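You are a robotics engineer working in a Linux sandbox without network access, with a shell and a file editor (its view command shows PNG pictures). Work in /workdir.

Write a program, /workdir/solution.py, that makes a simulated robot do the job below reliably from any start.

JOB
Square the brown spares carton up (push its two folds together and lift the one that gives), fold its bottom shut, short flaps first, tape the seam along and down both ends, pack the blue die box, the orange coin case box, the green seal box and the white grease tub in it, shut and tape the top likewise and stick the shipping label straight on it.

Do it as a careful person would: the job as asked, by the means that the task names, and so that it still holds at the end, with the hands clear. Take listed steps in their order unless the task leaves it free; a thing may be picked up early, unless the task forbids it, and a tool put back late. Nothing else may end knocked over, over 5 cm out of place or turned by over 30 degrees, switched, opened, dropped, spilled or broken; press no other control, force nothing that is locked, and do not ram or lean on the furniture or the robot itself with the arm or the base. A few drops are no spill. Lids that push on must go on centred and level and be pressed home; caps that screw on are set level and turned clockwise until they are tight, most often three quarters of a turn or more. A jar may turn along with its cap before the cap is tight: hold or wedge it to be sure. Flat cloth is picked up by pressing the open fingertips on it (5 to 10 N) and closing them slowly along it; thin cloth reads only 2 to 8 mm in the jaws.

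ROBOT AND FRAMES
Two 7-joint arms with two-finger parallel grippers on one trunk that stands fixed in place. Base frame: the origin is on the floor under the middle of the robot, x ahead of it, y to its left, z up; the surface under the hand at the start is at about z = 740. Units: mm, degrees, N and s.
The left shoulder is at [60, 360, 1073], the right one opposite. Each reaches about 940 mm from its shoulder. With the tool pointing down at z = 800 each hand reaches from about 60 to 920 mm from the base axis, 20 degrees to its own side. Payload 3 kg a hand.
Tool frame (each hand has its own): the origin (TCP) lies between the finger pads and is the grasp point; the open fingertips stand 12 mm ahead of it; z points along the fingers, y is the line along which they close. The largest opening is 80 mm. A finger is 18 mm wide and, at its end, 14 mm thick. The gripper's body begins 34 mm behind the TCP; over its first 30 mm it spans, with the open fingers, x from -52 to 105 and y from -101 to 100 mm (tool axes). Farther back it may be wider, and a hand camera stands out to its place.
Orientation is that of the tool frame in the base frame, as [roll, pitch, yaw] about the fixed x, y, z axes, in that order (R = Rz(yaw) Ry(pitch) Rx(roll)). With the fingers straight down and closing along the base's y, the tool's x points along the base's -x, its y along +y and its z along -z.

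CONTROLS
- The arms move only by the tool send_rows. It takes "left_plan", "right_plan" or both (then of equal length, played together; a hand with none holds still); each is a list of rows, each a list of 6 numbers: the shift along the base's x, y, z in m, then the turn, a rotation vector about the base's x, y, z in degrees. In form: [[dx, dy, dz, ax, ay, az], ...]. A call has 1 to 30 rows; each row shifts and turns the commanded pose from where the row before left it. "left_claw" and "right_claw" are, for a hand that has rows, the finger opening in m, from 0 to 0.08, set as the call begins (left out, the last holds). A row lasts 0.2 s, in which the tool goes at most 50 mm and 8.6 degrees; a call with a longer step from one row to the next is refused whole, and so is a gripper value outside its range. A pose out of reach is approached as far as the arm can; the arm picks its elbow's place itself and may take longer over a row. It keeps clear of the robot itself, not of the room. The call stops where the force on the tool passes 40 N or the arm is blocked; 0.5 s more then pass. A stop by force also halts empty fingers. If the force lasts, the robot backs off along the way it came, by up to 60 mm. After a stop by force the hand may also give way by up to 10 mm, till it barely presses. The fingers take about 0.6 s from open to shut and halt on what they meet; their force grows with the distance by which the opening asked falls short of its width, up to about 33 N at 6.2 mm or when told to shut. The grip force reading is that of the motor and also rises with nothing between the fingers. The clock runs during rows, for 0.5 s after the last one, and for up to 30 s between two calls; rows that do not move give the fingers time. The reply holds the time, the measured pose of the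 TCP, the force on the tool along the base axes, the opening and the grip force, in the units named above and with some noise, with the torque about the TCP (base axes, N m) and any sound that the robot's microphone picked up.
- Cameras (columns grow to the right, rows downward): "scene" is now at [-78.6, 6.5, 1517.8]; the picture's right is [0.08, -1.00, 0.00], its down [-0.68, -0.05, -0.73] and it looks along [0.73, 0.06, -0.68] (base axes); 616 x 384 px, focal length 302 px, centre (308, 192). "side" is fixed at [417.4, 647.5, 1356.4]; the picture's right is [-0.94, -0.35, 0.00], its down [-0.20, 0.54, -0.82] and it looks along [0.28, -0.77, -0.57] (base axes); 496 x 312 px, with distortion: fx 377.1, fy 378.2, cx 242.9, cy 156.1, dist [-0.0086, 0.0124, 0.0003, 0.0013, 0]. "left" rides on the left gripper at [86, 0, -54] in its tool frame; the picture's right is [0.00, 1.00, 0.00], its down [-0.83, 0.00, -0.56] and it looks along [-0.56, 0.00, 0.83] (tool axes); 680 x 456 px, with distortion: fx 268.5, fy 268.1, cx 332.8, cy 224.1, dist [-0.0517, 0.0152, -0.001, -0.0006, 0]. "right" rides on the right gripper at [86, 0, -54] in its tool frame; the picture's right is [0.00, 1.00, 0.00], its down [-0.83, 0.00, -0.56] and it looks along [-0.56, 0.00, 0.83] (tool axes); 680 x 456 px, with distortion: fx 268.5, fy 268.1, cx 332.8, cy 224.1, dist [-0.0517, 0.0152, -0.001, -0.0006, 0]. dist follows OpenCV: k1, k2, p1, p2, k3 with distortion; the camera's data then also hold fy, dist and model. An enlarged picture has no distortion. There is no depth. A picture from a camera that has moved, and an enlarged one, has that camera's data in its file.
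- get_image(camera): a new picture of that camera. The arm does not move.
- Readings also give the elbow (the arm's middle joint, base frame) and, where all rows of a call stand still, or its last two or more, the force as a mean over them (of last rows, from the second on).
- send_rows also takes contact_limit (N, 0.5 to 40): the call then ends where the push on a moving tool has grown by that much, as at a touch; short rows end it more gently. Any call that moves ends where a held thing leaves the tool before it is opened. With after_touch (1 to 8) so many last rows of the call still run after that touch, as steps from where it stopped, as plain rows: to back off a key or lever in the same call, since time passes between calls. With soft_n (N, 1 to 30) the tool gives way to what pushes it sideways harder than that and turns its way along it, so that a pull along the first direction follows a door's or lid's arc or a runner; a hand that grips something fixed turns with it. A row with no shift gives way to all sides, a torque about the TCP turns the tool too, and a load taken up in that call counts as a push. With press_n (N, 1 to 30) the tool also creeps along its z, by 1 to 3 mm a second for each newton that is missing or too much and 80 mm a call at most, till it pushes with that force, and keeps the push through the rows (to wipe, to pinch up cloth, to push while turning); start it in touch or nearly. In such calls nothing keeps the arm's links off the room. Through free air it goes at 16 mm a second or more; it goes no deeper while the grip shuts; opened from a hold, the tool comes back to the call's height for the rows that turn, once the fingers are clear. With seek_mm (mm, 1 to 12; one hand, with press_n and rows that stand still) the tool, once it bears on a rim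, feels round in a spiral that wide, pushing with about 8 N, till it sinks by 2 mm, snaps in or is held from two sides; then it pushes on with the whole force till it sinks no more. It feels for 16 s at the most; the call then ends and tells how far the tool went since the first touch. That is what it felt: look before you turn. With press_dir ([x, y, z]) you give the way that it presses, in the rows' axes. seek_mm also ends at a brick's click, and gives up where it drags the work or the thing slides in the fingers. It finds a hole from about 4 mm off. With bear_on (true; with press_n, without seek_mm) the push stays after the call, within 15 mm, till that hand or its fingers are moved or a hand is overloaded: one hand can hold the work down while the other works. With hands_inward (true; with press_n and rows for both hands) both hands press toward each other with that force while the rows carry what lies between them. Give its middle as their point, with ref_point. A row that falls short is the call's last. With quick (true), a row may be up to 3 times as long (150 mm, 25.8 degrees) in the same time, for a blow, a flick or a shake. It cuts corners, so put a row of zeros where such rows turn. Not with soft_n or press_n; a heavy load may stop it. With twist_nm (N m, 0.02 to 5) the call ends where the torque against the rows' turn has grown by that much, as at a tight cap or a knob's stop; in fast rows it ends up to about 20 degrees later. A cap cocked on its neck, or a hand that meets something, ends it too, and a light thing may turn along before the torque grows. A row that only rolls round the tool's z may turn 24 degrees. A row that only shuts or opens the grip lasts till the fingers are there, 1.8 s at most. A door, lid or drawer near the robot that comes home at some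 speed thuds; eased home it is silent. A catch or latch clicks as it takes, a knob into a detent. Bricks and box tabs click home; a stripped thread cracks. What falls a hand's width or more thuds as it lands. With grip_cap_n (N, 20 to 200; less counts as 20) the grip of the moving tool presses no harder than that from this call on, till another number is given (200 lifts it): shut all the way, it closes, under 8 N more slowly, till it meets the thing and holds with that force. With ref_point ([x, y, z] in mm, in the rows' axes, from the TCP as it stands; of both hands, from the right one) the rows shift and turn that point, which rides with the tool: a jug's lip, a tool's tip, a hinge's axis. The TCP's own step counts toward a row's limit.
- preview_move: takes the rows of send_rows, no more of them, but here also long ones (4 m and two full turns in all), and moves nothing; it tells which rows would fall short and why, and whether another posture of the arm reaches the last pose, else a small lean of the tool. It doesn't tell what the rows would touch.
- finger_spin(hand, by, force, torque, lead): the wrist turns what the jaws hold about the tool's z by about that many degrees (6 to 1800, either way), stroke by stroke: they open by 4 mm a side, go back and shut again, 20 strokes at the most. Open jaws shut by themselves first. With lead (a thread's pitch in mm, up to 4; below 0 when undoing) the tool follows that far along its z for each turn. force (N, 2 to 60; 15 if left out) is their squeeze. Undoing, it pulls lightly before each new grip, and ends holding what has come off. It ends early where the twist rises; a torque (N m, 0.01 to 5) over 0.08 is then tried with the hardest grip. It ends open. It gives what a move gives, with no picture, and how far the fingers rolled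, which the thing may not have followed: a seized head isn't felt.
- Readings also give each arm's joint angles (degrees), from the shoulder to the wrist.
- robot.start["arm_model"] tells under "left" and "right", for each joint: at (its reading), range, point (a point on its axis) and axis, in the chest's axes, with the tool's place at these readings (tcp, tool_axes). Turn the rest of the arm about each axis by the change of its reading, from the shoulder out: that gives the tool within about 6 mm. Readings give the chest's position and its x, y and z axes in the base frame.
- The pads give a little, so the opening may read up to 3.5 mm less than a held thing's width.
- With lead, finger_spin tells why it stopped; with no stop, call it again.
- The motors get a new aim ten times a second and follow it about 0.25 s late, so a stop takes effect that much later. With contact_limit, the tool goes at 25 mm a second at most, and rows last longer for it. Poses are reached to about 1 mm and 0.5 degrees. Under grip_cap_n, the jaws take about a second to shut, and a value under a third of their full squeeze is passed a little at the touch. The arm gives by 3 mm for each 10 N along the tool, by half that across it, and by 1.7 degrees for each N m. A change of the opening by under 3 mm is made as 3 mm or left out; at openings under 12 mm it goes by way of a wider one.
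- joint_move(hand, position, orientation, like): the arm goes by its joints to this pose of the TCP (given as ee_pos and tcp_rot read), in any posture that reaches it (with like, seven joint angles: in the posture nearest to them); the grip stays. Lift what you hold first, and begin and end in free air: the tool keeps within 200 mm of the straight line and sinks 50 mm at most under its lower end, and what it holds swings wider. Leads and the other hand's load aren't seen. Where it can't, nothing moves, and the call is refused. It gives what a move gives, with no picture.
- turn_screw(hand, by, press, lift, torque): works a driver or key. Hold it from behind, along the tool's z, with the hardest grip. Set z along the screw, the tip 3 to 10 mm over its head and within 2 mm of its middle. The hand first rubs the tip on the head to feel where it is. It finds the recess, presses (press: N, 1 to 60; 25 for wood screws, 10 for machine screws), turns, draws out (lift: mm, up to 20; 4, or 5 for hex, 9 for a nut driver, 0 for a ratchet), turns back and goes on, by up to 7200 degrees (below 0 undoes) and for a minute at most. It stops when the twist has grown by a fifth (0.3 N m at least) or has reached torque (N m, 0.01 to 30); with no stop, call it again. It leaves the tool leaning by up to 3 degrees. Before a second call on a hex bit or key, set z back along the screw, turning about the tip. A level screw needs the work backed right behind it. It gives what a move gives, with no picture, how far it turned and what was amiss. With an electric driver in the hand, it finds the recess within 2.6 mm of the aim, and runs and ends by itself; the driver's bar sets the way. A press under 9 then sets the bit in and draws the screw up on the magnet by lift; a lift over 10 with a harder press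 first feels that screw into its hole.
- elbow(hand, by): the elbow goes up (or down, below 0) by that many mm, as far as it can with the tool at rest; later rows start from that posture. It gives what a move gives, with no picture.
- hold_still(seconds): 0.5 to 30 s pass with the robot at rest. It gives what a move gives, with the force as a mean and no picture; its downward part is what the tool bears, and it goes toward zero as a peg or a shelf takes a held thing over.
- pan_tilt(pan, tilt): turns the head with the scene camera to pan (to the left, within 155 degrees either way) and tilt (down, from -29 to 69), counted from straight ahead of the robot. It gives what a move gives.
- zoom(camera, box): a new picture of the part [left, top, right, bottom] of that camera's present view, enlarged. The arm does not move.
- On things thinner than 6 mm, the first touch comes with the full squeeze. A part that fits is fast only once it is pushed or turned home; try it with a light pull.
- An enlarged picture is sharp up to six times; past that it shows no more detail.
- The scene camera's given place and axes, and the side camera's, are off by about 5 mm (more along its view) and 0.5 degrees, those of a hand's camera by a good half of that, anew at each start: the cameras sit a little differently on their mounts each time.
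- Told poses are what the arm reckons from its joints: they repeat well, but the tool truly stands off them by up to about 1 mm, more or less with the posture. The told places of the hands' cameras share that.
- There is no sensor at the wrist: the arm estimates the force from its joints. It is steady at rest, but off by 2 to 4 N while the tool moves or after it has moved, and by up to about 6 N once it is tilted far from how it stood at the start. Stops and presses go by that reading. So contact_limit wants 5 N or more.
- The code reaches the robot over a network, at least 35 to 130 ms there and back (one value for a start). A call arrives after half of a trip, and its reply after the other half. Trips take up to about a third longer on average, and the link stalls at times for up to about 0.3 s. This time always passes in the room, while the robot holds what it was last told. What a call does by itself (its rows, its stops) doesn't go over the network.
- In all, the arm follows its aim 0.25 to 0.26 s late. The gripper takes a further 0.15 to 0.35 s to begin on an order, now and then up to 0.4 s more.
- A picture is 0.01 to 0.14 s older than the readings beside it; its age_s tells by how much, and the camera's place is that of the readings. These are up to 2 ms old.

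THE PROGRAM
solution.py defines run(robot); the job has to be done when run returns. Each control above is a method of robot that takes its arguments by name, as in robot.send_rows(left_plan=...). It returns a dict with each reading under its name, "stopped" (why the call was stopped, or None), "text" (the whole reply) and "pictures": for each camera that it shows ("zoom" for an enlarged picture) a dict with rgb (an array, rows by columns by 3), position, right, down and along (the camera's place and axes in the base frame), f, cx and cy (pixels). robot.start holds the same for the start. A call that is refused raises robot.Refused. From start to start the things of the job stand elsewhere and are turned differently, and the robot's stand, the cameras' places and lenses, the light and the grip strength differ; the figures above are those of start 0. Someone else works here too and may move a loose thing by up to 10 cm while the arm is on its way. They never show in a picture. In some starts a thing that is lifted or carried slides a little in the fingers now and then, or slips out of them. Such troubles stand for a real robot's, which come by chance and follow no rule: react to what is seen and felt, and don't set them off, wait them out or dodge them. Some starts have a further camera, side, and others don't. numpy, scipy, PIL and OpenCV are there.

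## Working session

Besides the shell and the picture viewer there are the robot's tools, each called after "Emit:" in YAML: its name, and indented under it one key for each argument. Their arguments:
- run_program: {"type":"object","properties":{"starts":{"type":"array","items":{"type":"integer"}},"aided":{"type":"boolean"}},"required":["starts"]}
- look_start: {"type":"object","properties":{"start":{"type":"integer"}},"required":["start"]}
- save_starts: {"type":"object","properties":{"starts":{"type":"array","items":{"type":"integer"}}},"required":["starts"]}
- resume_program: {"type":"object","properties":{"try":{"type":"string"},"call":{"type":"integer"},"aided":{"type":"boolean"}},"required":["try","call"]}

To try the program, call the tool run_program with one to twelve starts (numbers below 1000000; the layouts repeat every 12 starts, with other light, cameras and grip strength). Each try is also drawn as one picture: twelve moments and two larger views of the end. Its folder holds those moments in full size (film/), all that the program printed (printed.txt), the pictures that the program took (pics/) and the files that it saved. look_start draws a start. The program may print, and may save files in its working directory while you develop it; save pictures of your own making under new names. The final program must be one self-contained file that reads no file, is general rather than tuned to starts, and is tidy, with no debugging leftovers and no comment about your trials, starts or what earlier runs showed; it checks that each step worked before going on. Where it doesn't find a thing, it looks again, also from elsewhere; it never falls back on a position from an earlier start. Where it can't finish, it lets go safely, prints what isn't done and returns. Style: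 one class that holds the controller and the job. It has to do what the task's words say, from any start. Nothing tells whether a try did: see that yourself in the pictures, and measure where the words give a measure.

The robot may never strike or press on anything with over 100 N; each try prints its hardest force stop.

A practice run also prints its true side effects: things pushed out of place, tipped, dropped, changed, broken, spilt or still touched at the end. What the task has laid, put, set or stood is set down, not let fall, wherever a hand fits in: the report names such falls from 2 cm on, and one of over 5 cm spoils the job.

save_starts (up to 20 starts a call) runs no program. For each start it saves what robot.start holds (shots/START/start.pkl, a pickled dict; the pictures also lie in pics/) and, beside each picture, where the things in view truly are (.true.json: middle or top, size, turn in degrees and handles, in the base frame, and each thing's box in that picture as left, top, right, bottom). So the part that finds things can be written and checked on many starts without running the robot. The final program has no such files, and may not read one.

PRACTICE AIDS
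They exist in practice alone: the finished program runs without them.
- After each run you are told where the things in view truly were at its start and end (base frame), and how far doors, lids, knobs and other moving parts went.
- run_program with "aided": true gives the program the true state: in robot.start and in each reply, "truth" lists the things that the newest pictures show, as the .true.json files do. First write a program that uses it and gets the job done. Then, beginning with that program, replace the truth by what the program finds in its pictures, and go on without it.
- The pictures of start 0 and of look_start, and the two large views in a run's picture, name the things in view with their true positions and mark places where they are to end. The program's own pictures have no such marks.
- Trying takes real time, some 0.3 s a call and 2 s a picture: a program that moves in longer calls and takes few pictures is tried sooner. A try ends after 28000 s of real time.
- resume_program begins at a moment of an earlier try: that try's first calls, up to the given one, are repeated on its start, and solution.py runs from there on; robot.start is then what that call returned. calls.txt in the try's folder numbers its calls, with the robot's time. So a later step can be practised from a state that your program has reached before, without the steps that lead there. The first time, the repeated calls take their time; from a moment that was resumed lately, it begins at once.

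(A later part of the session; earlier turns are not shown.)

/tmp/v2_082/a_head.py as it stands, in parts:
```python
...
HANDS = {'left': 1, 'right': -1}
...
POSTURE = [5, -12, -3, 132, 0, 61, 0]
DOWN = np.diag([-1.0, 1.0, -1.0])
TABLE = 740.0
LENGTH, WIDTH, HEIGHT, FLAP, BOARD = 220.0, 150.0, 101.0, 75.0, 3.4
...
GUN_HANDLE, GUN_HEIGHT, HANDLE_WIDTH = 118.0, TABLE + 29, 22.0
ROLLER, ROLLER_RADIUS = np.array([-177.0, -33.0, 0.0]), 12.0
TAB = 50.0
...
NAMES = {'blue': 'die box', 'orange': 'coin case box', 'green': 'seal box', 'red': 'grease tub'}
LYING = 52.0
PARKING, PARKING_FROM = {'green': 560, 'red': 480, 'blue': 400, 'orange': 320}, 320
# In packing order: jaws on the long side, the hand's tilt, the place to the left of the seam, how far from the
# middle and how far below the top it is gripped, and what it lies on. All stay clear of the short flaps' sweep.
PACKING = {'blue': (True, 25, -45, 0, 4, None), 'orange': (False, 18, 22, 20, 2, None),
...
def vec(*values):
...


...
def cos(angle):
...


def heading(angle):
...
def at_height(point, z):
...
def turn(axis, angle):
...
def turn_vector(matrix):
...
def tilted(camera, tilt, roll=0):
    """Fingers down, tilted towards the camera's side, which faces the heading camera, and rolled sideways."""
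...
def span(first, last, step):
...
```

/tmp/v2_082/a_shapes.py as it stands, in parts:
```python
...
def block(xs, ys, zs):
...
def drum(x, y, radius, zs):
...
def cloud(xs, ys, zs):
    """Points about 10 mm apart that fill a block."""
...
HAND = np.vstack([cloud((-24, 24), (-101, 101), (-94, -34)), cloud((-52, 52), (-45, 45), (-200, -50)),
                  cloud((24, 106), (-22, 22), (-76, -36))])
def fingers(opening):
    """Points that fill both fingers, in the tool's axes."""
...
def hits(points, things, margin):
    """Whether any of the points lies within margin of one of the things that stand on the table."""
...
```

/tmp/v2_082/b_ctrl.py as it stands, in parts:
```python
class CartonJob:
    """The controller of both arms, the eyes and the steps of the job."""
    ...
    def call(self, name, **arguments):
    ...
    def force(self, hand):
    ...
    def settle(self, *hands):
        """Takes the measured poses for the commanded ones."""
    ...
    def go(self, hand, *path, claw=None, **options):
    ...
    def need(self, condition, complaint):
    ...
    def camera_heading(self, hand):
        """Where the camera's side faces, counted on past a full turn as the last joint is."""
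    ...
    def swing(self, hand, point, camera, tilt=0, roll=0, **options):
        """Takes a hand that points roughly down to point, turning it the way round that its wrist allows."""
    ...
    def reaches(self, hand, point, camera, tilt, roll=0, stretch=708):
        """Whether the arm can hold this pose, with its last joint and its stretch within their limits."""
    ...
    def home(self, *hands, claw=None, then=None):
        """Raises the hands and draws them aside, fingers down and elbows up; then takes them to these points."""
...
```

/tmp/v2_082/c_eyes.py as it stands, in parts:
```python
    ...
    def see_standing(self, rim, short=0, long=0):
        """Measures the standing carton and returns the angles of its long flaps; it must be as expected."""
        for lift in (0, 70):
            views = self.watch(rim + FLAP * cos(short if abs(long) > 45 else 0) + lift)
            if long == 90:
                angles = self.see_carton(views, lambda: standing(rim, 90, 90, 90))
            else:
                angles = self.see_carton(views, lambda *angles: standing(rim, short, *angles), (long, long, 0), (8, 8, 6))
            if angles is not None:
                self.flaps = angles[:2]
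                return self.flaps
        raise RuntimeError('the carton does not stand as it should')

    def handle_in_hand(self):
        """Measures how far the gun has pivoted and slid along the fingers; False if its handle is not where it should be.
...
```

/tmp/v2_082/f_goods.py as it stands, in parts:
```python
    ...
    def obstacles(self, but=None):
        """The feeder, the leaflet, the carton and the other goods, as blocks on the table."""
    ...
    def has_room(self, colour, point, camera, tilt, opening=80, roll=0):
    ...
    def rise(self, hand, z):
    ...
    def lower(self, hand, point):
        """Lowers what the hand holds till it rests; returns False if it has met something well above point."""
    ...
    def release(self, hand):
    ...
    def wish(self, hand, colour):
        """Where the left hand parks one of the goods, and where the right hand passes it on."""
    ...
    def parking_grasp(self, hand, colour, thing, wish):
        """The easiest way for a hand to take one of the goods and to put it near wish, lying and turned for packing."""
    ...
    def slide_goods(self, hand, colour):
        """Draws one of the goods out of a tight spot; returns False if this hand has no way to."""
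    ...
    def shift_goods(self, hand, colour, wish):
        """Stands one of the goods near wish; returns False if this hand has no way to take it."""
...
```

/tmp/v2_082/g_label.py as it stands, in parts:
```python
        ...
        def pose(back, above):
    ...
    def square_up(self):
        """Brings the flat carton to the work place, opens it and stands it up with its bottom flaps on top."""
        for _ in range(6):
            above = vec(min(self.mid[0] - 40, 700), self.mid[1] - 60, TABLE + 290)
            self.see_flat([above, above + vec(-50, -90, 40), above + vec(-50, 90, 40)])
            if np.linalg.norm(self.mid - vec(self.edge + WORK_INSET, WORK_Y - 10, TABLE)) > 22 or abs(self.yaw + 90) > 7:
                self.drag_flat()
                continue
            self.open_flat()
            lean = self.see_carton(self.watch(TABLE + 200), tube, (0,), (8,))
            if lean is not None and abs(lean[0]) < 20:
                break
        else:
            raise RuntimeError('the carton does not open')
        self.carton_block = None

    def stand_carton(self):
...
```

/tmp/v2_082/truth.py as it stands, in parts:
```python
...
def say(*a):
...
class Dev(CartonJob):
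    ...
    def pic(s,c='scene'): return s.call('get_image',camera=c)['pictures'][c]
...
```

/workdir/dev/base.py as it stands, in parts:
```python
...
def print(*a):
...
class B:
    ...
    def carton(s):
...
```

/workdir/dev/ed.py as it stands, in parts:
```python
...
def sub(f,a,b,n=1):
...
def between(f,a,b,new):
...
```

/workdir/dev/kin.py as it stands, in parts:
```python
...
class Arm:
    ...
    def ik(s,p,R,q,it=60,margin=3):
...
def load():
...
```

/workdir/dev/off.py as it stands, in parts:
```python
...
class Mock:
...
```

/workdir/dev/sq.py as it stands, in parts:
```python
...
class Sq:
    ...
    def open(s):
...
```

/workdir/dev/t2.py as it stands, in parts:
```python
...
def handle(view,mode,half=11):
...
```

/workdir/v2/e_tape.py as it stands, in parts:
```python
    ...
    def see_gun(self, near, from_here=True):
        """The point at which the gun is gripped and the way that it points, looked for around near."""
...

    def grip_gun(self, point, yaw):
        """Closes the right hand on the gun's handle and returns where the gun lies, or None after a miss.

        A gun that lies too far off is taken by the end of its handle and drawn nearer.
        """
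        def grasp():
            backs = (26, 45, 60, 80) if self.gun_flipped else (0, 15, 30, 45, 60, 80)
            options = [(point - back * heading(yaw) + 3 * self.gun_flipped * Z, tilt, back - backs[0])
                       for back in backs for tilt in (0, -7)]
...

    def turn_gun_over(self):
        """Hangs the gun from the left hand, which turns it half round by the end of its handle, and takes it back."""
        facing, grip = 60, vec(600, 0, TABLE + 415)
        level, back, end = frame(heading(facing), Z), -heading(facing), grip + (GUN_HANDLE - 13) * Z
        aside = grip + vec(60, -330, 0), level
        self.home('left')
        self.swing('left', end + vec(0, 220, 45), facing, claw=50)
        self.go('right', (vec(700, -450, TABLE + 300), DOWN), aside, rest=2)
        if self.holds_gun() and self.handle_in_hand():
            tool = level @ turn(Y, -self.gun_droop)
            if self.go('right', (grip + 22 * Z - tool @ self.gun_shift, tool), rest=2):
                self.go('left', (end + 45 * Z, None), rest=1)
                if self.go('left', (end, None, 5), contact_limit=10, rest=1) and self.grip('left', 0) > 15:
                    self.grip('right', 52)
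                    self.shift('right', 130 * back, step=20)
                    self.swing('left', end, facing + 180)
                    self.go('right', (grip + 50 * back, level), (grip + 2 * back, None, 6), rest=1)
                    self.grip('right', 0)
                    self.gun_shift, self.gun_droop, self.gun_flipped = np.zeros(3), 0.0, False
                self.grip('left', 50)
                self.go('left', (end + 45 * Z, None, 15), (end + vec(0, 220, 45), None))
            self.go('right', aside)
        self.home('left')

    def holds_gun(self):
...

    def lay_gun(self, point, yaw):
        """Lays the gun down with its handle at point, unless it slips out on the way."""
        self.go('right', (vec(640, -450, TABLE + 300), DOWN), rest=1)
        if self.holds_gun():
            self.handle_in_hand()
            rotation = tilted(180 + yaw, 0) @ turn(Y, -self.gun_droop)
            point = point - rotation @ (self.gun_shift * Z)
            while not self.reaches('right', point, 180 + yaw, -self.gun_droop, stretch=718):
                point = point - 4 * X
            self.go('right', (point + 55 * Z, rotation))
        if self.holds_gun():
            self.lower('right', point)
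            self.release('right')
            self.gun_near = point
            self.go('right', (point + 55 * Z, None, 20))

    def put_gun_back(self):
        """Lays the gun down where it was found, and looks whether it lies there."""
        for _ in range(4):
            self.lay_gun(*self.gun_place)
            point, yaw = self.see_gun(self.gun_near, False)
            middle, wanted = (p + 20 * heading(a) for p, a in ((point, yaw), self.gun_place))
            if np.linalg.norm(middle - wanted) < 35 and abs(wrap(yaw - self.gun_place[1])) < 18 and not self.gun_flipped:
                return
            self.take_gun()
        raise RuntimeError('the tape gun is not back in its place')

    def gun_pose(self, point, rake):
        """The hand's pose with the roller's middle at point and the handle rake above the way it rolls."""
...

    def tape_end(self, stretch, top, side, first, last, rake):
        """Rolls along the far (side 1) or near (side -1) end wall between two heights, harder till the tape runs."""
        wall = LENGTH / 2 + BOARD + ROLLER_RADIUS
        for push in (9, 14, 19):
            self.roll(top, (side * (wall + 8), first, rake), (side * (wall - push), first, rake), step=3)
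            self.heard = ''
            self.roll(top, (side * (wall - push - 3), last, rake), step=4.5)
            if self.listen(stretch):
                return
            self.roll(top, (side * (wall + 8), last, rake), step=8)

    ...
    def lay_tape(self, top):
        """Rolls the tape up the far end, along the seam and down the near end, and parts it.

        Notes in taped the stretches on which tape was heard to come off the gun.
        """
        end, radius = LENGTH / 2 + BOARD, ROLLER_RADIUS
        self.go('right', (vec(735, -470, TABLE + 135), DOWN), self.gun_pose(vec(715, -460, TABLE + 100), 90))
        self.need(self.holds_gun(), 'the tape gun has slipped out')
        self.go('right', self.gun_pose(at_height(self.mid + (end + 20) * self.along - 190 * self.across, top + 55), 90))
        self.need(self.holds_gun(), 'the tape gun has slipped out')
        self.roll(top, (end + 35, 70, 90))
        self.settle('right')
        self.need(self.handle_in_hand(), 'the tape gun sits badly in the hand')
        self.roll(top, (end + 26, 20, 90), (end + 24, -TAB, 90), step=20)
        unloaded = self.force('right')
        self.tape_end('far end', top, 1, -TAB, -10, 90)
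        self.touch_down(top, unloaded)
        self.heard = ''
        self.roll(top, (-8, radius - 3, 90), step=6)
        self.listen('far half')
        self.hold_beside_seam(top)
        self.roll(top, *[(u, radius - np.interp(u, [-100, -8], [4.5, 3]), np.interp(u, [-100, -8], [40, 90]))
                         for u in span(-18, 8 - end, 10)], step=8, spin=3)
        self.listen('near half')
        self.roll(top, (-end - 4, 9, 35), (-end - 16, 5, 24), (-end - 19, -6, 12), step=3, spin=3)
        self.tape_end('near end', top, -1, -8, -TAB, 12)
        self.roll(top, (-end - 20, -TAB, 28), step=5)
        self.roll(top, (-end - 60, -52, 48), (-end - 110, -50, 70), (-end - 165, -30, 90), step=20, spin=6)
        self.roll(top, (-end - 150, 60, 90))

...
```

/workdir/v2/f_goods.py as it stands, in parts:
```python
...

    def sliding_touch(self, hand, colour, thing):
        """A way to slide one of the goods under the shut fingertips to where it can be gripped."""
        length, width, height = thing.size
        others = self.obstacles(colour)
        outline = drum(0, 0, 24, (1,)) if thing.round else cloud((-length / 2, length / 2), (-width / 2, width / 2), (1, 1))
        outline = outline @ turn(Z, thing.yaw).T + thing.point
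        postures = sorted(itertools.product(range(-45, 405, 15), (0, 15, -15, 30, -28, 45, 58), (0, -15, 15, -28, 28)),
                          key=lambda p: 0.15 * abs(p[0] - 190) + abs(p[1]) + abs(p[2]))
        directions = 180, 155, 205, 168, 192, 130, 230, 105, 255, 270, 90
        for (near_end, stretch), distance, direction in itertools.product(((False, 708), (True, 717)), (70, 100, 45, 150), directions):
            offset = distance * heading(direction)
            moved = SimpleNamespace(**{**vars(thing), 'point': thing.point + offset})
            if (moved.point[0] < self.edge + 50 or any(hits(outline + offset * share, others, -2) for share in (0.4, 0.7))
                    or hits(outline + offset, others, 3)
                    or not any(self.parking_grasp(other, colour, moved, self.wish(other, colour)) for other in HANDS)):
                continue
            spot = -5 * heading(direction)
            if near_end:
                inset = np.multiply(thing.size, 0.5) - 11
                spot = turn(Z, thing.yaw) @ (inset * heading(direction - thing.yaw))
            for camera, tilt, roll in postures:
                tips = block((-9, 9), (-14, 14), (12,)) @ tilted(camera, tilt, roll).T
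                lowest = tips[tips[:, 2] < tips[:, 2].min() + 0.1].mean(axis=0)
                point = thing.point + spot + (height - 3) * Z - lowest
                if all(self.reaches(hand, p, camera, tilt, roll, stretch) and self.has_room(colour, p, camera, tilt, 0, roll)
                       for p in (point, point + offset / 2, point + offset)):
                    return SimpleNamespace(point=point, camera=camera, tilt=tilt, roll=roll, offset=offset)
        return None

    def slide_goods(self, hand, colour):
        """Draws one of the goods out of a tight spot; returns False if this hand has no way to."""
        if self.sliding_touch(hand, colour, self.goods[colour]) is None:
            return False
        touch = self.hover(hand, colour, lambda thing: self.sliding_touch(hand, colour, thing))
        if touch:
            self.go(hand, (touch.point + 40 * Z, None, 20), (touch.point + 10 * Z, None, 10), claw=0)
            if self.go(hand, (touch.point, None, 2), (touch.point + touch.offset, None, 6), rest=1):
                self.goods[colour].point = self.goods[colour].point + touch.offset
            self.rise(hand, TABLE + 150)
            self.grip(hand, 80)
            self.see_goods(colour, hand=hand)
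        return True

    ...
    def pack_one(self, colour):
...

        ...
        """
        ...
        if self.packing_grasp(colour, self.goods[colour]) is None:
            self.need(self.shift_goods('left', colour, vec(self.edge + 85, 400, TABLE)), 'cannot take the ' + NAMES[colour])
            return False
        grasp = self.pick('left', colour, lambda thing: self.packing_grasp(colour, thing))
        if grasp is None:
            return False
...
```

View /workdir/runs/084_start55/film.png

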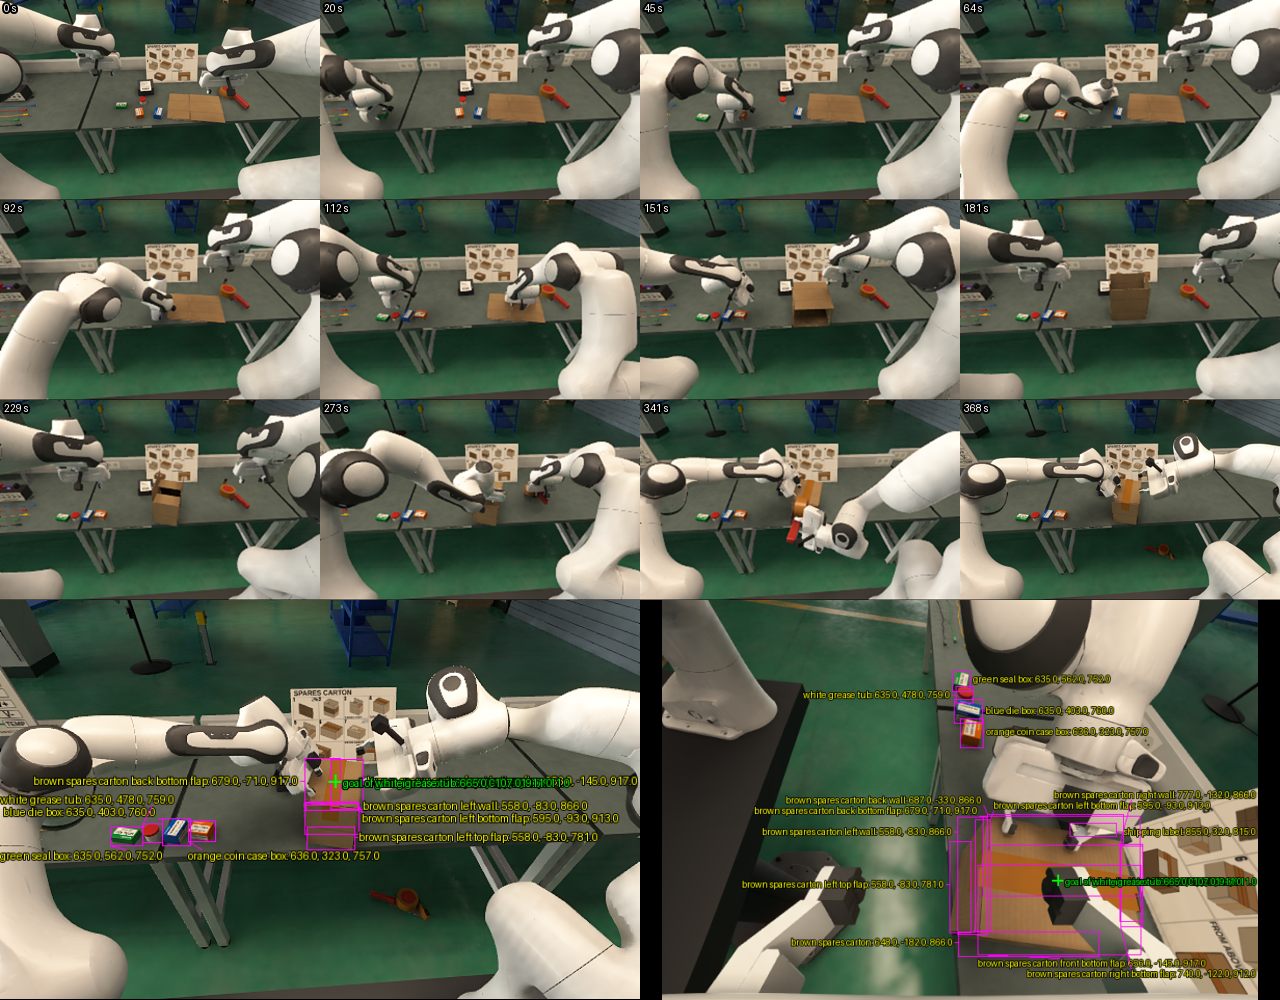

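```bash
cd /workdir; cat dev/kin.py | cut -c1-220; python3 - <<'EOF'
import pickle
s=pickle.load(open('/workdir/shots/0/start.pkl','rb'))
m=s['arm_model']['right']; print(m.keys() if isinstance(m,dict) else type(m))
for k,v in m.items():
    if isinstance(v,list) and isinstance(v[0],dict):
        for j in v: print(j['at'],j['range'])
EOF
for d in runs/072_start* runs/083_start*; do echo $(basename $d) $(grep -B12 "q right" $d/log.txt | grep -o "q right.*" | cut -c9-) $(grep "in hand" $d/log.txt | awk '{print $3}' | head -1); done | cut -c1-150
```

```text
import numpy as np, pickle
from scipy.spatial.transform import Rotation as Rot
class Arm:
    def __init__(s,m,chest=(0,0,1073)):
        s.q0=np.array(m['at'],float); s.lim=np.array(m['range'],float)
        s.pt=np.array(m['point'],float)+chest; s.ax=np.array(m['axis'],float); s.ax/=np.linalg.norm(s.ax,axis=1)[:,None]
        s.p0=np.array(m['tcp'],float)+chest; s.R0=Rot.from_matrix(np.array(m['tool_axes']).T).as_matrix()
        s.K=np.array([[[0,-a[2],a[1]],[a[2],0,-a[0]],[-a[1],a[0],0]] for a in s.ax]); s.K2=s.K@s.K
    def fk(s,q):
        R=np.eye(3); t=np.zeros(3); P=[];A=[]
        d=np.radians(np.asarray(q)-s.q0)
        for i in range(7):
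            P.append(R@s.pt[i]+t); A.append(R@s.ax[i])
            Ri=np.eye(3)+np.sin(d[i])*s.K[i]+(1-np.cos(d[i]))*s.K2[i]
            t=t+R@(s.pt[i]-Ri@s.pt[i]); R=R@Ri
        return R@s.p0+t,R@s.R0,np.array(P),np.array(A)
    def ik(s,p,R,q,it=60,margin=3):
        q=np.array(q,float); lo=s.lim[:,0]+margin; hi=s.lim[:,1]-margin; lo[3]=30
        for k in range(it):
            pp,RR,P,A=s.fk(q)
            e=np.r_[p-pp,200*Rot.from_matrix(R@RR.T).as_rotvec()]
            if np.linalg.norm(e)<0.3: break
            J=np.vstack([np.cross(A,pp-P).T,200*A.T])
            free=np.ones(7,bool)
            for _ in range(3):
                Jf=J*free; dq=np.degrees(Jf.T@np.linalg.solve(Jf@Jf.T+100*np.eye(6),e))
                bad=((q<=lo)&(dq<0))|((q>=hi)&(dq>0))
                if not bad.any(): break
                free&=~bad
            dq*=min(1,12/max(1e-9,np.abs(dq).max())); q=np.clip(q+dq,lo,hi)
        return q,np.linalg.norm(e)
def load():
    d=pickle.load(open('/workdir/shots/0/start.pkl','rb'))
    return {h:Arm(d['arm_model'][h]) for h in('left','right')}
dict_keys(['at', 'range', 'point', 'axis', 'slides', 'tcp', 'tool_axes'])
072_start25 [-61 -15 89 157 140 78 -37] [ 3 13 22 155 137 71 -58] 7.6
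072_start26 [-14 -14 51 164 152 66 -43] [ 10 6 25 163 154 70 -62] 14.2
072_start31 [-20 -18 61 163 159 62 -41] [ 11 6 23 162 154 70 -62] 18.2
072_start36
072_start37 [-65 -22 94 156 144 82 -32] [-34 28 56 150 127 61 -67] 6.6
072_start38 [-21 -7 51 161 140 72 -44] [-17 15 41 159 131 73 -62] 7.4
072_start39 [-34 -3 58 161 129 79 -45] -0.0
072_start40 [-18 -16 60 162 162 61 -43] [-76 -25 115 163 154 91 -41] 18.2
072_start41 [-44 -3 70 159 130 78 -45] [-45 36 63 154 118 58 -71] -0.4
072_start42 [-26 -4 51 162 128 79 -45] [-33 26 54 155 120 68 -66] -0.5
072_start43 [-34 -1 59 160 128 78 -45] -0.3
072_start44 [-14 -2 41 161 132 77 -46] [-20 18 40 157 120 75 -60] -0.1
083_start45 [-43 -5 68 161 128 81 -44] [-46 34 62 155 112 60 -67] [ -4 15 22 158 118 81 -58] [-22 18 38 157 114 76 -60] [-38 24 53 156 111 69 -62] 0.0
083_start46 [-16 -17 56 164 158 62 -42] [-10 -13 48 162 157 61 -46] [ 3 9 27 161 146 72 -61] 17.7
083_start47 [-38 -4 63 160 130 78 -44] [-62 61 73 154 104 34 -76] 0.2
083_start48 [-44 -7 69 162 129 82 -42] [-43 30 61 156 117 62 -68] 0.0
083_start49 [-47 2 72 155 133 69 -47] [ 1 15 23 154 131 74 -58] 7.0
083_start50 [-22 -10 53 164 141 74 -42] [-24 20 42 156 116 75 -60] 7.3
083_start51 [-34 -9 62 163 133 81 -43] 0.6
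083_start52 [-33 -6 61 162 134 78 -44] [-31 23 50 156 119 70 -65] 0.7
083_start53 [-33 -3 58 160 130 78 -45] [-38 27 57 156 119 66 -67] 0.7
083_start54 [-34 -2 57 160 126 79 -45] [-41 31 58 154 114 63 -66] -0.6
083_start55 [-28 -24 71 164 160 66 -34] [-24 -19 65 163 158 64 -39] [-26 -18 65 162 157 64 -39] [-16 -16 56 163 158 62 -43] [-17 -15 56 162 157 62 -43
083_start56 [-20 -4 47 161 132 77 -45] [-22 19 43 157 123 74 -63] 1.0
```

```bash
cd /workdir; cat > dev/k6.py <<'EOF'
exec(open('/workdir/dev/off.py').read()); exec(open('/workdir/dev/kin.py').read())
A=load()['right']; print(A.lim.tolist())
j=CartonJob.__new__(CartonJob); j.gun_shift=np.zeros(3); end=113.4
def family(p,R,n=60):
    out=[]; rng=np.random.default_rng(0)
    for _ in range(n):
        q,e=A.ik(p,R,rng.uniform(A.lim[:,0],A.lim[:,1]),it=80,margin=1)
        if e<1: out.append(q)
    return np.array(out)
if __name__=='__main__':
  for edge in (535,):
    for top in (920,846):
      for droop in (0,18):
        for rake in (26,19,12):
            j.mid=vec(edge+98,-110,740); j.yaw=-14; j.gun_droop=droop
            p,R=j.gun_pose(at_height(j.mid-j.along*(end+19),top-6),rake)
            F=family(p,R); F=F[F[:,4]>0] if len(F) else F
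            m=np.minimum(F-A.lim[:,0],A.lim[:,1]-F).min(axis=1) if len(F) else []
            print(edge,top,droop,rake,len(F),*( [F[np.argmax(m)].round(),m.max().round()] if len(F) else []))
EOF
python3 dev/k6.py
```

```text
[[-164.0, 164.0], [-99.0, 99.0], [-164.0, 164.0], [6.0, 174.0], [-164.0, 164.0], [-33.0, 179.0], [-209.0, 119.0]]
535 920 0 26 28 [ -71.   79.   93.  154.  137.   11. -103.] 20.0
535 920 0 19 25 [ -71.   77.   90.  156.  133.   15. -108.] 18.0
535 920 0 12 26 [ -70.   74.   87.  158.  130.   19. -113.] 16.0
535 920 18 26 22 [ 73. -26. -35. 165. 155.  43. -64.] 9.0
535 920 18 19 18 [ 85. -27. -50. 167. 158.  48. -80.] 6.0
535 920 18 12 18 [ 110.  -60.  -90.  166.  157.   42. -127.] 7.0
535 846 0 26 23 [-68.  78.  80. 154. 121.  18. -97.] 20.0
535 846 0 19 23 [ -66.   76.   77.  155.  119.   22. -105.] 19.0
535 846 0 12 24 [ -65.   76.   73.  155.  118.   24. -114.] 19.0
535 846 18 26 22 [-66.  47.  88. 162. 151.  43. -99.] 12.0
535 846 18 19 23 [ -66.   71.   74.  161.  150.   38. -132.] 13.0
535 846 18 12 22 [ 112.  -85. -115.  159.  146.   35. -151.] 14.0
```

```bash
cd /workdir; cat > /tmp/e.py <<'EOF'
exec(open('/workdir/dev/ed.py').read())
s=open('e_tape.py').read()
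a=s.index('    def grip_gun('); b=s.index('    def turn_gun_over(')
s=s[:a]+'''    def gun_grasp(self, point, yaw):
        """The easiest grasp of the gun's handle for which the hand has reach and room.

        It is proper if the gun can be carried by it: close to the head, with the camera over the handle.
        """
        nearest = 26 * self.gun_flipped
        hub = at_height(point, TABLE) + turn(Z, yaw) @ (GUN_HUB * (1, 1 - 2 * self.gun_flipped, 1))
        things = self.obstacles() + [SimpleNamespace(point=hub, yaw=yaw, size=(100, 100, 56))]
        hand = np.vstack([HAND, fingers(52)])
        options = itertools.product((nearest, 15 + nearest, 45, 60, 80, 100), (180, 540, 0, 360), (0, -7, 12, -20, 24, 36), (0, 14, -14, 24, -24))
        for back, turned, tilt, roll in sorted(options, key=lambda o: o[0] + 40 * (o[1] != 180) + abs(o[2]) + 3 * abs(o[3])):
            grip, camera = point - back * heading(yaw) + (3 * self.gun_flipped + abs(roll) / 5) * Z, yaw + turned
            points = hand @ tilted(camera, tilt, roll).T + grip
            if self.reaches('right', grip, camera, tilt, roll, 716) and not hits(points, things, 2) and points[:, 2].min() > TABLE + 2:
                return SimpleNamespace(point=grip, camera=camera, tilt=tilt, roll=roll, hub=hub, backwards=turned % 360 == 0,
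                                       proper=back == nearest and turned % 360 == 180 and abs(tilt) < 10 and not roll)
        raise RuntimeError('the tape gun lies where the hand cannot take it')

    def grip_gun(self, point, yaw):
        """Closes the right hand on the gun's handle and returns the grasp, or None after a miss."""
        def hover(height, claw):
            grasp = self.gun_grasp(point, yaw)
            if abs(self.camera_heading('right') - grasp.camera) > 45:
                self.rise('right', TABLE + 180)
                self.swing('right', at_height(grasp.point, TABLE + 180), grasp.camera, grasp.tilt, grasp.roll)
            self.swing('right', grasp.point + height * Z, grasp.camera, grasp.tilt, grasp.roll, claw=claw)
            return grasp

        for _ in range(3):
            hover(60, 80)
            last, (point, yaw) = point, self.see_gun(point)
            if np.linalg.norm(point - last) < 15:
                point = point + heading(yaw) * ((last - point) @ heading(yaw)) / 2
                break
        else:
            return None
        self.gun_place = self.gun_place or (point, yaw)
        grasp = hover(45, 52)
        self.go('right', (grasp.point, None, 5), contact_limit=14, rest=1)
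        if np.linalg.norm(self.pose('right')[0] - grasp.point) < 5 and 19 < self.grip('right', 0, grip_cap_n=200) < 25 + abs(grasp.roll) / 2:
            return grasp
        self.grip('right', 52)
        self.rise('right', TABLE + 130)
        self.grip('right', 80)
        return None

    def off_carton(self, point):
        """The shift that takes a gun at point far enough to the right of the carton to turn it."""
        return -max(0, (point - self.mid) @ self.across + 370) * self.across

    def drag_gun(self, grasp):
        """Draws the gun over the table to where it can be gripped properly, and lets go of it."""
        start, rotation = self.aim['right']
        target, turned = vec(self.edge + 165, -520, TABLE), (310 if grasp.backwards else 180) - grasp.camera
        hub = grasp.hub + self.off_carton(grasp.hub) * (0.5, 1, 1)
        path = []
        for place, angle in [(hub, 0), ((hub + target) / 2, 0), *[(target, angle) for angle in span(0, turned, 15)]]:
            path.append((place + turn(Z, angle) @ (start - grasp.hub) + 3 * Z, turn(Z, angle) @ rotation))
        self.go('right', *path, step=12, spin=5, rest=1)
        self.gun_near = at_height(self.pose('right')[0], GUN_HEIGHT)
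        self.grip('right', 52)
        self.rise('right', TABLE + 180)

    def take_gun(self):
        """Finds the gun, grips it by its handle, close to its head, and brings it next to the carton."""
        for _ in range(7):
            point, yaw = self.see_gun(self.gun_near, False)
            if self.gun_flipped or np.linalg.norm((point - self.aim['left'][0])[:2]) < 280:
                self.home('left')
            grasp = self.grip_gun(point, yaw)
            if grasp and not grasp.proper:
                self.drag_gun(grasp)
            elif grasp:
                self.load, self.dropped = ('right', 'gun'), False
                self.gun_shift, self.gun_droop = np.zeros(3), 0.0
                lifted = at_height(grasp.point, GUN_HEIGHT + 30)
                self.go('right', (grasp.point + 20 * Z, None, 10), (lifted, None), (lifted + self.off_carton(lifted), None, 30))
                if self.holds_gun():
                    self.swing('right', vec(735, -480, GUN_HEIGHT + 40), 180)
                if self.holds_gun() and self.gun_flipped:
                    self.turn_gun_over()
                if self.holds_gun():
                    return
        raise RuntimeError('cannot take the tape gun')

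'''+s[b:]
a=s.index('    def lay_gun('); b=s.index('    def put_gun_back(')
s=s[:a]+'''    def level_gun(self):
        """Brings the gun to the right of the carton, with the fingers down; by the arm's joints if its wrist locks."""
        level = vec(640, -450, TABLE + 300), DOWN
        if not self.go('right', level, rest=1) and self.holds_gun():
            self.go('right', (vec(560, -430, TABLE + 450), None))
            self.call('joint_move', hand='right', position=[620, -480, TABLE + 450], orientation=[180, 0, 180], like=POSTURE)
            self.settle('right')
            self.go('right', level, rest=1)

    def lay_gun(self, point, yaw):
        """Lays the gun down with its handle at point, unless it slips out on the way."""
        self.level_gun()
        if self.holds_gun():
            self.handle_in_hand()
            rotation = tilted(180 + yaw, 0) @ turn(Y, -self.gun_droop)
            point = point - rotation @ (self.gun_shift * Z)
            while not self.reaches('right', point, 180 + yaw, -self.gun_droop, stretch=718):
                point = point - 4 * X
            self.go('right', (point + 55 * Z, rotation))
        if self.holds_gun():
            self.lower('right', point)
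        if self.holds_gun():
            self.need(self.pose('right')[0][2] < point[2] + 45, 'the tape gun cannot be laid down')
            self.release('right')
            self.gun_near = point
            self.go('right', (point + 55 * Z, None, 20))

'''+s[b:]
open('e_tape.py','w').write(s)
sub('a_head.py',"ROLLER, ROLLER_RADIUS =","GUN_HUB = np.array([73.0, 26.5, 0.0])\nROLLER, ROLLER_RADIUS =")
sub('e_tape.py',"""    def tape_end(self, stretch, top, side, first, last, rake):""","""    def tape_end(self, stretch, top, side, first, last, rake, least):""")
sub('e_tape.py',"for push in (9, 14, 19):","for push in (least, least + 5, least + 10):")
sub('e_tape.py',"-TAB, -10, 90)","-TAB, -10, 90, 9 + slack / 3)")
sub('e_tape.py',"""        unloaded = self.force('right')
""","""        unloaded, slack = self.force('right'), max(0, self.gun_droop)
""")
sub('e_tape.py',"""        self.roll(top, (-end - 4, 9, 35), (-end - 16, 5, 24), (-end - 19, -6, 12), step=3, spin=3)
        self.tape_end('near end', top, -1, -8, -TAB, 12)
""","""        rake = 26 - 0.6 * slack
        self.roll(top, (-end - 4, 9, 37), (-end - 16, 5, rake + 7), (-end - 19, -6, rake), step=3, spin=2.5)
        self.tape_end('near end', top, -1, -8, -TAB, rake, 9)
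""")
sub('e_tape.py',"""        Notes in taped the stretches on which tape was heard to come off the gun.
""","""        Notes in taped the stretches on which tape was heard to come off the gun. A gun that has drooped shows
        that the grip is slack: it is pushed farther at the far end, and held flatter at the near one.
""")
sub('c_eyes.py',"""                self.flaps = angles[:2]
""","""                self.flaps = angles[:2]
                self.carton_block = 0, (LENGTH + 8, WIDTH + 8, rim - TABLE + FLAP * cos(short))
""")
sub('g_label.py',"""            raise RuntimeError('the carton does not open')
        self.carton_block = None
""","""            raise RuntimeError('the carton does not open')
""")
sub('f_goods.py',"""            self.need(self.shift_goods('left', colour, vec(self.edge + 85, 400, TABLE)), 'cannot take the ' + NAMES[colour])
""","""            moved = self.shift_goods('left', colour, vec(self.edge + 85, 400, TABLE)) or self.slide_goods('left', colour)
            self.need(moved, 'cannot take the ' + NAMES[colour])
""")
EOF
python3 /tmp/e.py; cd /workdir; cat > dev/gg.py <<'EOF'
exec(open('/workdir/dev/off.py').read())
import collections
j=CartonJob(Mock(0)); vars(j).update(pickle.load(open('/workdir/runs/083_start51/cp9.pkl','rb')))
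print(j.edge,j.mid,j.label); rng=np.random.default_rng(1)
for edge,h in ((540,103),(585,177)):
  j.edge=edge; j.mid=vec(edge+98,-110,740); j.yaw=-14; j.carton_block=0,(228,158,h); C=collections.Counter(); bad=[]; t=time.time()
  for k in range(300):
    hub=vec(rng.uniform(edge+60,900),rng.uniform(-640,-230),740); yaw=rng.uniform(-180,180); j.gun_flipped=bool(rng.random()<.4); s=1-2*j.gun_flipped
    p=at_height(hub-turn(Z,yaw)@(GUN_HUB*(1,s,1)),GUN_HEIGHT)
    body=np.vstack([cloud((-118,19),(-11,11),(1,1)),drum(73,26.5*s,54,(1,)),cloud((120,189),(-45*s,0),(1,1))])@turn(Z,yaw).T+at_height(p,740)
    if hits(body,j.obstacles(),0): continue
    try: g=j.gun_grasp(p,yaw)
    except RuntimeError: C['none']+=1; bad.append((*hub[:2].round(),round(yaw))); continue
    C['proper' if g.proper else ('back' if g.backwards else 'drag')+('+roll' if g.roll else '')]+=1
    if not g.proper:
        rec=[]; j.aim['right']=g.point,tilted(g.camera,g.tilt,g.roll); j.go=lambda h,*P,**k:rec.extend(P); j.grip=j.rise=lambda *a:0; j.drag_gun(g)
        ok=True; hit=False
        for q,R in rec:
            ang=turn_vector(R@j.aim['right'][1].T)[2]; turned=(310 if g.backwards else 180)-g.camera
            if abs(ang)>1 and np.sign(ang)!=np.sign(turned): ang+=360*np.sign(turned)
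            ok&=j.reaches('right',q,g.camera+ang,g.tilt,g.roll,722)
            hit|=hits((body-g.point)@turn(Z,ang).T+q,j.obstacles(),0) or hits(HAND@R.T+q,j.obstacles(),0)
        C['dragOOR']+=not ok; C['draghit']+=hit
        if not ok or hit: bad.append(('d',ok,hit,*hub[:2].round(),round(yaw),g.tilt,g.roll))
  print(edge,dict(C),time.time()-t); print([tuple(int(x) if not isinstance(x,str) else x for x in b) for b in bad])
EOF
python3 dev/gg.py
```

```text
547.0 [ 641.2 -105.5  740. ] (array([835.5, -24.9, 815. ]), array([0.9, 0.3, 0. ]))
540 {'proper': 170, 'drag+roll': 10, 'dragOOR': 2, 'draghit': 0, 'none': 20, 'back': 14, 'drag': 7, 'back+roll': 3} 5.822387456893921
[(842, -245, -126), (849, -614, 117), (899, -540, -88), (855, -392, 110), (824, -588, 110), (850, -619, 118), (784, -624, -147), ('d', 0, 0, 857, -549, -120, 0, -14), (766, -260, -179), (862, -584, 105), (741, -283, -130), (868, -529, 175), (783, -297, -101), ('d', 0, 0, 790, -304, 156, 0, -14), (812, -286, -127), (846, -543, 108), (871, -630, -177), (831, -595, 161), (881, -632, 132), (847, -455, 118), (806, -305, -80), (786, -631, 162)]
585 {'back': 16, 'dragOOR': 4, 'draghit': 0, 'proper': 165, 'drag': 10, 'none': 30, 'back+roll': 13, 'drag+roll': 16} 10.376360893249512
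[('d', 0, 0, 697, -602, -130, 12, 0), (846, -558, -174), (781, -632, 161), (836, -341, 138), (864, -281, -109), (781, -286, -154), ('d', 0, 0, 648, -271, -168, 0, 24), (869, -575, -173), (846, -562, 116), (827, -606, -160), (877, -292, -78), (816, -571, 171), (885, -577, 139), (888, -609, -159), (864, -590, 111), (898, -447, 116), ('d', 0, 0, 687, -264, 177, 0, 0), (847, -355, -116), (849, -559, 171), (832, -244, -4), (879, -290, -130), (890, -608, -137), (755, -322, -34), (877, -626, -133), (847, -260, -122), (881, -469, 141), (898, -346, 115), ('d', 0, 0, 654, -341, -175, 12, -14), (824, -324, -101), (842, -411, -150), (654, -248, -163), (863, -533, 142), (824, -314, -150), (819, -629, 140)]
```

```bash
cd /workdir; cat > /tmp/e.py <<'EOF'
exec(open('/workdir/dev/ed.py').read())
between('f_goods.py','    def sliding_touch(','    def slide_goods(','''    def touch_for(self, hand, colour, spots, stretch=708):
        """The easiest posture in which the shut fingertips have reach and room to press on all the spots, or None."""
        for camera, tilt, roll in TOUCH_POSTURES:
            tips = block((-9, 9), (-14, 14), (12,)) @ tilted(camera, tilt, roll).T
            points = spots - tips[tips[:, 2] < tips[:, 2].min() + 0.1].mean(axis=0)
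            if all(self.reaches(hand, p, camera, tilt, roll, stretch) and self.has_room(colour, p, camera, tilt, 0, roll) for p in points):
                return SimpleNamespace(point=points[0], camera=camera, tilt=tilt, roll=roll, way=points)
        return None

    def sliding_touch(self, hand, colour, thing):
        """A way to slide one of the goods under the shut fingertips to where it can be gripped."""
        length, width, height = thing.size
        others = self.obstacles(colour)
        outline = drum(0, 0, 24, (1,)) if thing.round else cloud((-length / 2, length / 2), (-width / 2, width / 2), (1, 1))
        outline = outline @ turn(Z, thing.yaw).T + thing.point
        directions = 180, 155, 205, 168, 192, 130, 230, 105, 255, 270, 90
        for (near_end, stretch), distance, direction in itertools.product(((False, 708), (True, 717)), (70, 100, 45, 150), directions):
            offset = distance * heading(direction)
            moved = SimpleNamespace(**{**vars(thing), 'point': thing.point + offset})
            if (moved.point[0] < self.edge + 50 or any(hits(outline + offset * share, others, -2) for share in (0.4, 0.7))
                    or hits(outline + offset, others, 3)
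                    or not any(self.parking_grasp(other, colour, moved, self.wish(other, colour)) for other in HANDS)):
                continue
            spot = -5 * heading(direction)
            if near_end:
                inset = np.multiply(thing.size, 0.5) - 11
                spot = turn(Z, thing.yaw) @ (inset * heading(direction - thing.yaw))
            touch = self.touch_for(hand, colour, thing.point + spot + (height - 3) * Z + np.outer((0, 0.5, 1), offset), stretch)
            if touch:
                touch.offset = offset
                return touch
        return None

''')
sub('a_head.py',"LYING = 52.0\n","""LYING = 52.0
TOUCH_POSTURES = sorted(itertools.product(range(-45, 405, 15), (0, 15, -15, 30, -28, 45, 58), (0, -15, 15, -28, 28)),
                        key=lambda angles: 0.15 * abs(angles[0] - 190) + abs(angles[1]) + abs(angles[2]))
""")
sub('e_tape.py','    def drag_gun(','''    def slide_gun(self, point, yaw):
        """Presses the shut fingertips on the gun's roll and slides it to where there is room to grip it."""
        hub = self.gun_hub(point, yaw) + 58 * Z
        clear, target = hub + self.off_carton(hub) * (0.5, 1, 1), vec(self.edge + 165, -520, hub[2])
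        touch = self.touch_for('right', None, np.array([hub, clear, target]), 716)
        self.need(touch, 'the tape gun lies out of reach')
        self.hover_over_gun(touch, 40, 0)
        self.go('right', (touch.point - 10 * Z, None, 3), contact_limit=7)
        z = self.pose('right')[0][2] - 2
        self.go('right', (at_height(touch.point, z), None, 1), *[(at_height(p, z), None, 10) for p in touch.way[1:]], rest=1)
        self.gun_near = at_height(self.pose('right')[0], GUN_HEIGHT)
        self.rise('right', TABLE + 180)

    def drag_gun(''')
sub('e_tape.py','''    def gun_grasp(self, point, yaw):''','''    def gun_hub(self, point, yaw):
        """The place on the table under the middle of the gun's roll."""
        return at_height(point, TABLE) + turn(Z, yaw) @ (GUN_HUB * (1, -1 if self.gun_flipped else 1, 1))

    def hover_over_gun(self, pose, height, claw):
        if abs(self.camera_heading('right') - pose.camera) > 45:
            self.rise('right', TABLE + 180)
            self.swing('right', at_height(pose.point, TABLE + 180), pose.camera, pose.tilt, pose.roll)
        self.swing('right', pose.point + height * Z, pose.camera, pose.tilt, pose.roll, claw=claw)

    def gun_grasp(self, point, yaw):''')
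sub('e_tape.py',"hub = at_height(point, TABLE) + turn(Z, yaw) @ (GUN_HUB * (1, 1 - 2 * self.gun_flipped, 1))\n        things","hub = self.gun_hub(point, yaw)\n        things")
sub('e_tape.py',"""            if abs(self.camera_heading('right') - grasp.camera) > 45:
                self.rise('right', TABLE + 180)
                self.swing('right', at_height(grasp.point, TABLE + 180), grasp.camera, grasp.tilt, grasp.roll)
            self.swing('right', grasp.point + height * Z, grasp.camera, grasp.tilt, grasp.roll, claw=claw)
""","""            self.hover_over_gun(grasp, height, claw)
""")
open('x16.py','w').write('''
import base64,pickle
def run(robot):
    j=Dev(robot); vars(j).update(pickle.loads(base64.b64decode(%r))); j.carton_block=0,(228,158,177)
    try:
        p,y=j.see_gun(j.gun_near,False); j.slide_gun(p,y); p,y=j.see_gun(j.gun_near,False); say('hub',j.gun_hub(p,y))
        j.take_gun(); j.go('right',(vec(735,-480,GUN_HEIGHT+20),None)); j.swing('right',vec(800,-480,GUN_HEIGHT+20),350); j.go('right',(vec(845,-300,GUN_HEIGHT+20),None),(vec(845,-300,GUN_HEIGHT+3),None,4)); j.release('right'); j.rise('right',TABLE+180)
        p,y=j.see_gun(vec(800,-300,0),False); j.pic(); j.slide_gun(p,y); p,y=j.see_gun(j.gun_near,False); say('hub',j.gun_hub(p,y))
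        g=j.grip_gun(p,y); j.swing('right',g.point+3*Z,380); j.go('right',(vec(800,-480,GUN_HEIGHT+3),None)); j.release('right'); j.rise('right',TABLE+180); j.gun_near=vec(800,-480,0)
        j.take_gun(); j.pic()
    except Exception: say(traceback.format_exc()[-700:]); j.pic()
'''%__import__('base64').b64encode(open('/workdir/runs/083_start55/cp5.pkl','rb').read()).decode())
EOF
python3 /tmp/e.py; cd /workdir; v2/mk x16.py
```

```text
(no output)
```

Emit:
resume_program:
  try: "083_start55"
  call: 119
  aided: true

```text
start 55: the program ran to its end; ended at 389 s after 66 calls; force stops 1, the hardest at 40 N; side effects: sp carton back bottom is still touched; sp carton front bottom is still touched; sp gun is still touched; picture: runs/085_start55/film.png
truly, at the start (base frame, mm): brown spares carton middle [697.0, -230.0, 742.0], turned -100.0 degrees; blue die box middle [628.0, -48.0, 760.0], turned -16.0 degrees; brown spares carton inside top [654.0, -222.0, 818.0], turned -100.0 degrees; orange coin case box middle [638.0, 75.0, 757.0], turned -170.0 degrees; green seal box middle [721.0, 201.0, 752.0], turned 88.0 degrees; white grease tub middle [757.0, 55.0, 759.0], turned 48.0 degrees; shipping label middle [855.0, 32.0, 815.0], turned -87.0 degrees; brown spares carton back bottom flap middle [583.0, -361.0, 751.0], turned to 0.0 degrees (shut 90.0, open 0.0); brown spares carton front bottom flap middle [610.0, -214.0, 742.0], turned to 0.0 degrees (shut 90.0, open 0.0); brown spares carton back wall middle [671.0, -377.0, 751.0], turned to 178.0 degrees (shut 90.0, open 0.0); brown spares carton left bottom flap middle [620.0, -180.0, 748.0], turned to 0.0 degrees (shut 90.0, open 0.0); brown spares carton right wall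 middle [665.0, -412.0, 744.0], turned to 2.0 degrees (shut 90.0, open 0.0); brown spares carton left wall middle [704.0, -195.0, 748.0], turned to 2.0 degrees (shut 90.0, open 0.0); brown spares carton back top flap middle [758.0, -393.0, 751.0], turned to 0.0 degrees (shut 90.0, open 0.0); label feeder middle [881.0, 34.0, 777.0], turned -87.0 degrees; brown spares carton front top flap middle [785.0, -245.0, 742.0], turned to 0.0 degrees (shut 90.0, open 0.0)
truly, at the end (base frame, mm): brown spares carton middle [637.0, -185.0, 867.0], turned -15.0 degrees; blue die box middle [635.0, 403.0, 760.0], turned -14.0 degrees; brown spares carton inside top [656.0, -111.0, 911.0], turned -15.0 degrees; orange coin case box middle [636.0, 323.0, 757.0], turned -104.0 degrees; green seal box middle [635.0, 562.0, 752.0], turned 76.0 degrees; white grease tub middle [635.0, 478.0, 759.0], turned 123.0 degrees; shipping label middle [855.0, 32.0, 815.0], turned -87.0 degrees; brown spares carton left bottom flap middle [588.0, -94.0, 914.0], turned to 89.4 degrees (shut 90.0, open 0.0); red tape gun middle [773.0, -462.0, 800.0], turned 0.0 degrees; brown spares carton left wall middle [552.0, -82.0, 866.0], turned to 87.4 degrees (shut 90.0, open 0.0); brown spares carton front bottom flap middle [646.0, -149.0, 924.0], turned to 79.3 degrees (shut 90.0, open 0.0); brown spares carton back bottom flap middle [673.0, -75.0, 923.0], turned to 81.2 degrees (shut 90.0, open 0.0); brown spares carton back wall middle [683.0, -38.0, 867.0], turned to 92.6 degrees (shut 90.0, open 0.0); brown spares carton left top flap middle [552.0, -82.0, 781.0], turned to 0.0 degrees (shut 90.0, open 0.0); brown spares carton right bottom flap middle [731.0, -129.0, 913.0], turned to 91.2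 degrees (shut 90.0, open 0.0); brown spares carton front top flap middle [637.0, -184.0, 778.0], turned to 1.3 degrees (shut 90.0, open 0.0)
truly, parts that move: brown spares carton back bottom flap turns from 90 (shut) to 0 (open) degrees: 0 at the start, 0 to 90.1 on the way, 81.2 at the end; brown spares carton front bottom flap turns from 90 (shut) to 0 (open) degrees: 0 at the start, 0 to 90.3 on the way, 79.3 at the end; brown spares carton back wall turns from 90 (shut) to 0 (open) degrees: 178 at the start, 92.6 to 178 on the way, 92.6 at the end; brown spares carton left bottom flap turns from 90 (shut) to 0 (open) degrees: 0 at the start, 0 to 90 on the way, 89.4 at the end; brown spares carton right wall turns from 90 (shut) to 0 (open) degrees: 2 at the start, 2 to 87.4 on the way, 87.4 at the end; brown spares carton left wall turns from 90 (shut) to 0 (open) degrees: 2 at the start, 2 to 87.4 on the way, 87.4 at the end; brown spares carton back top flap turns from 90 (shut) to 0 (open) degrees: 0 at the start, -0.6 to 0.2 on the way, 0.2 at the end; brown spares carton front top flap turns from 90 (shut) to 0 (open) degrees: 0 at the start, 0 to 2.8 on the way, 1.3 at the end
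```

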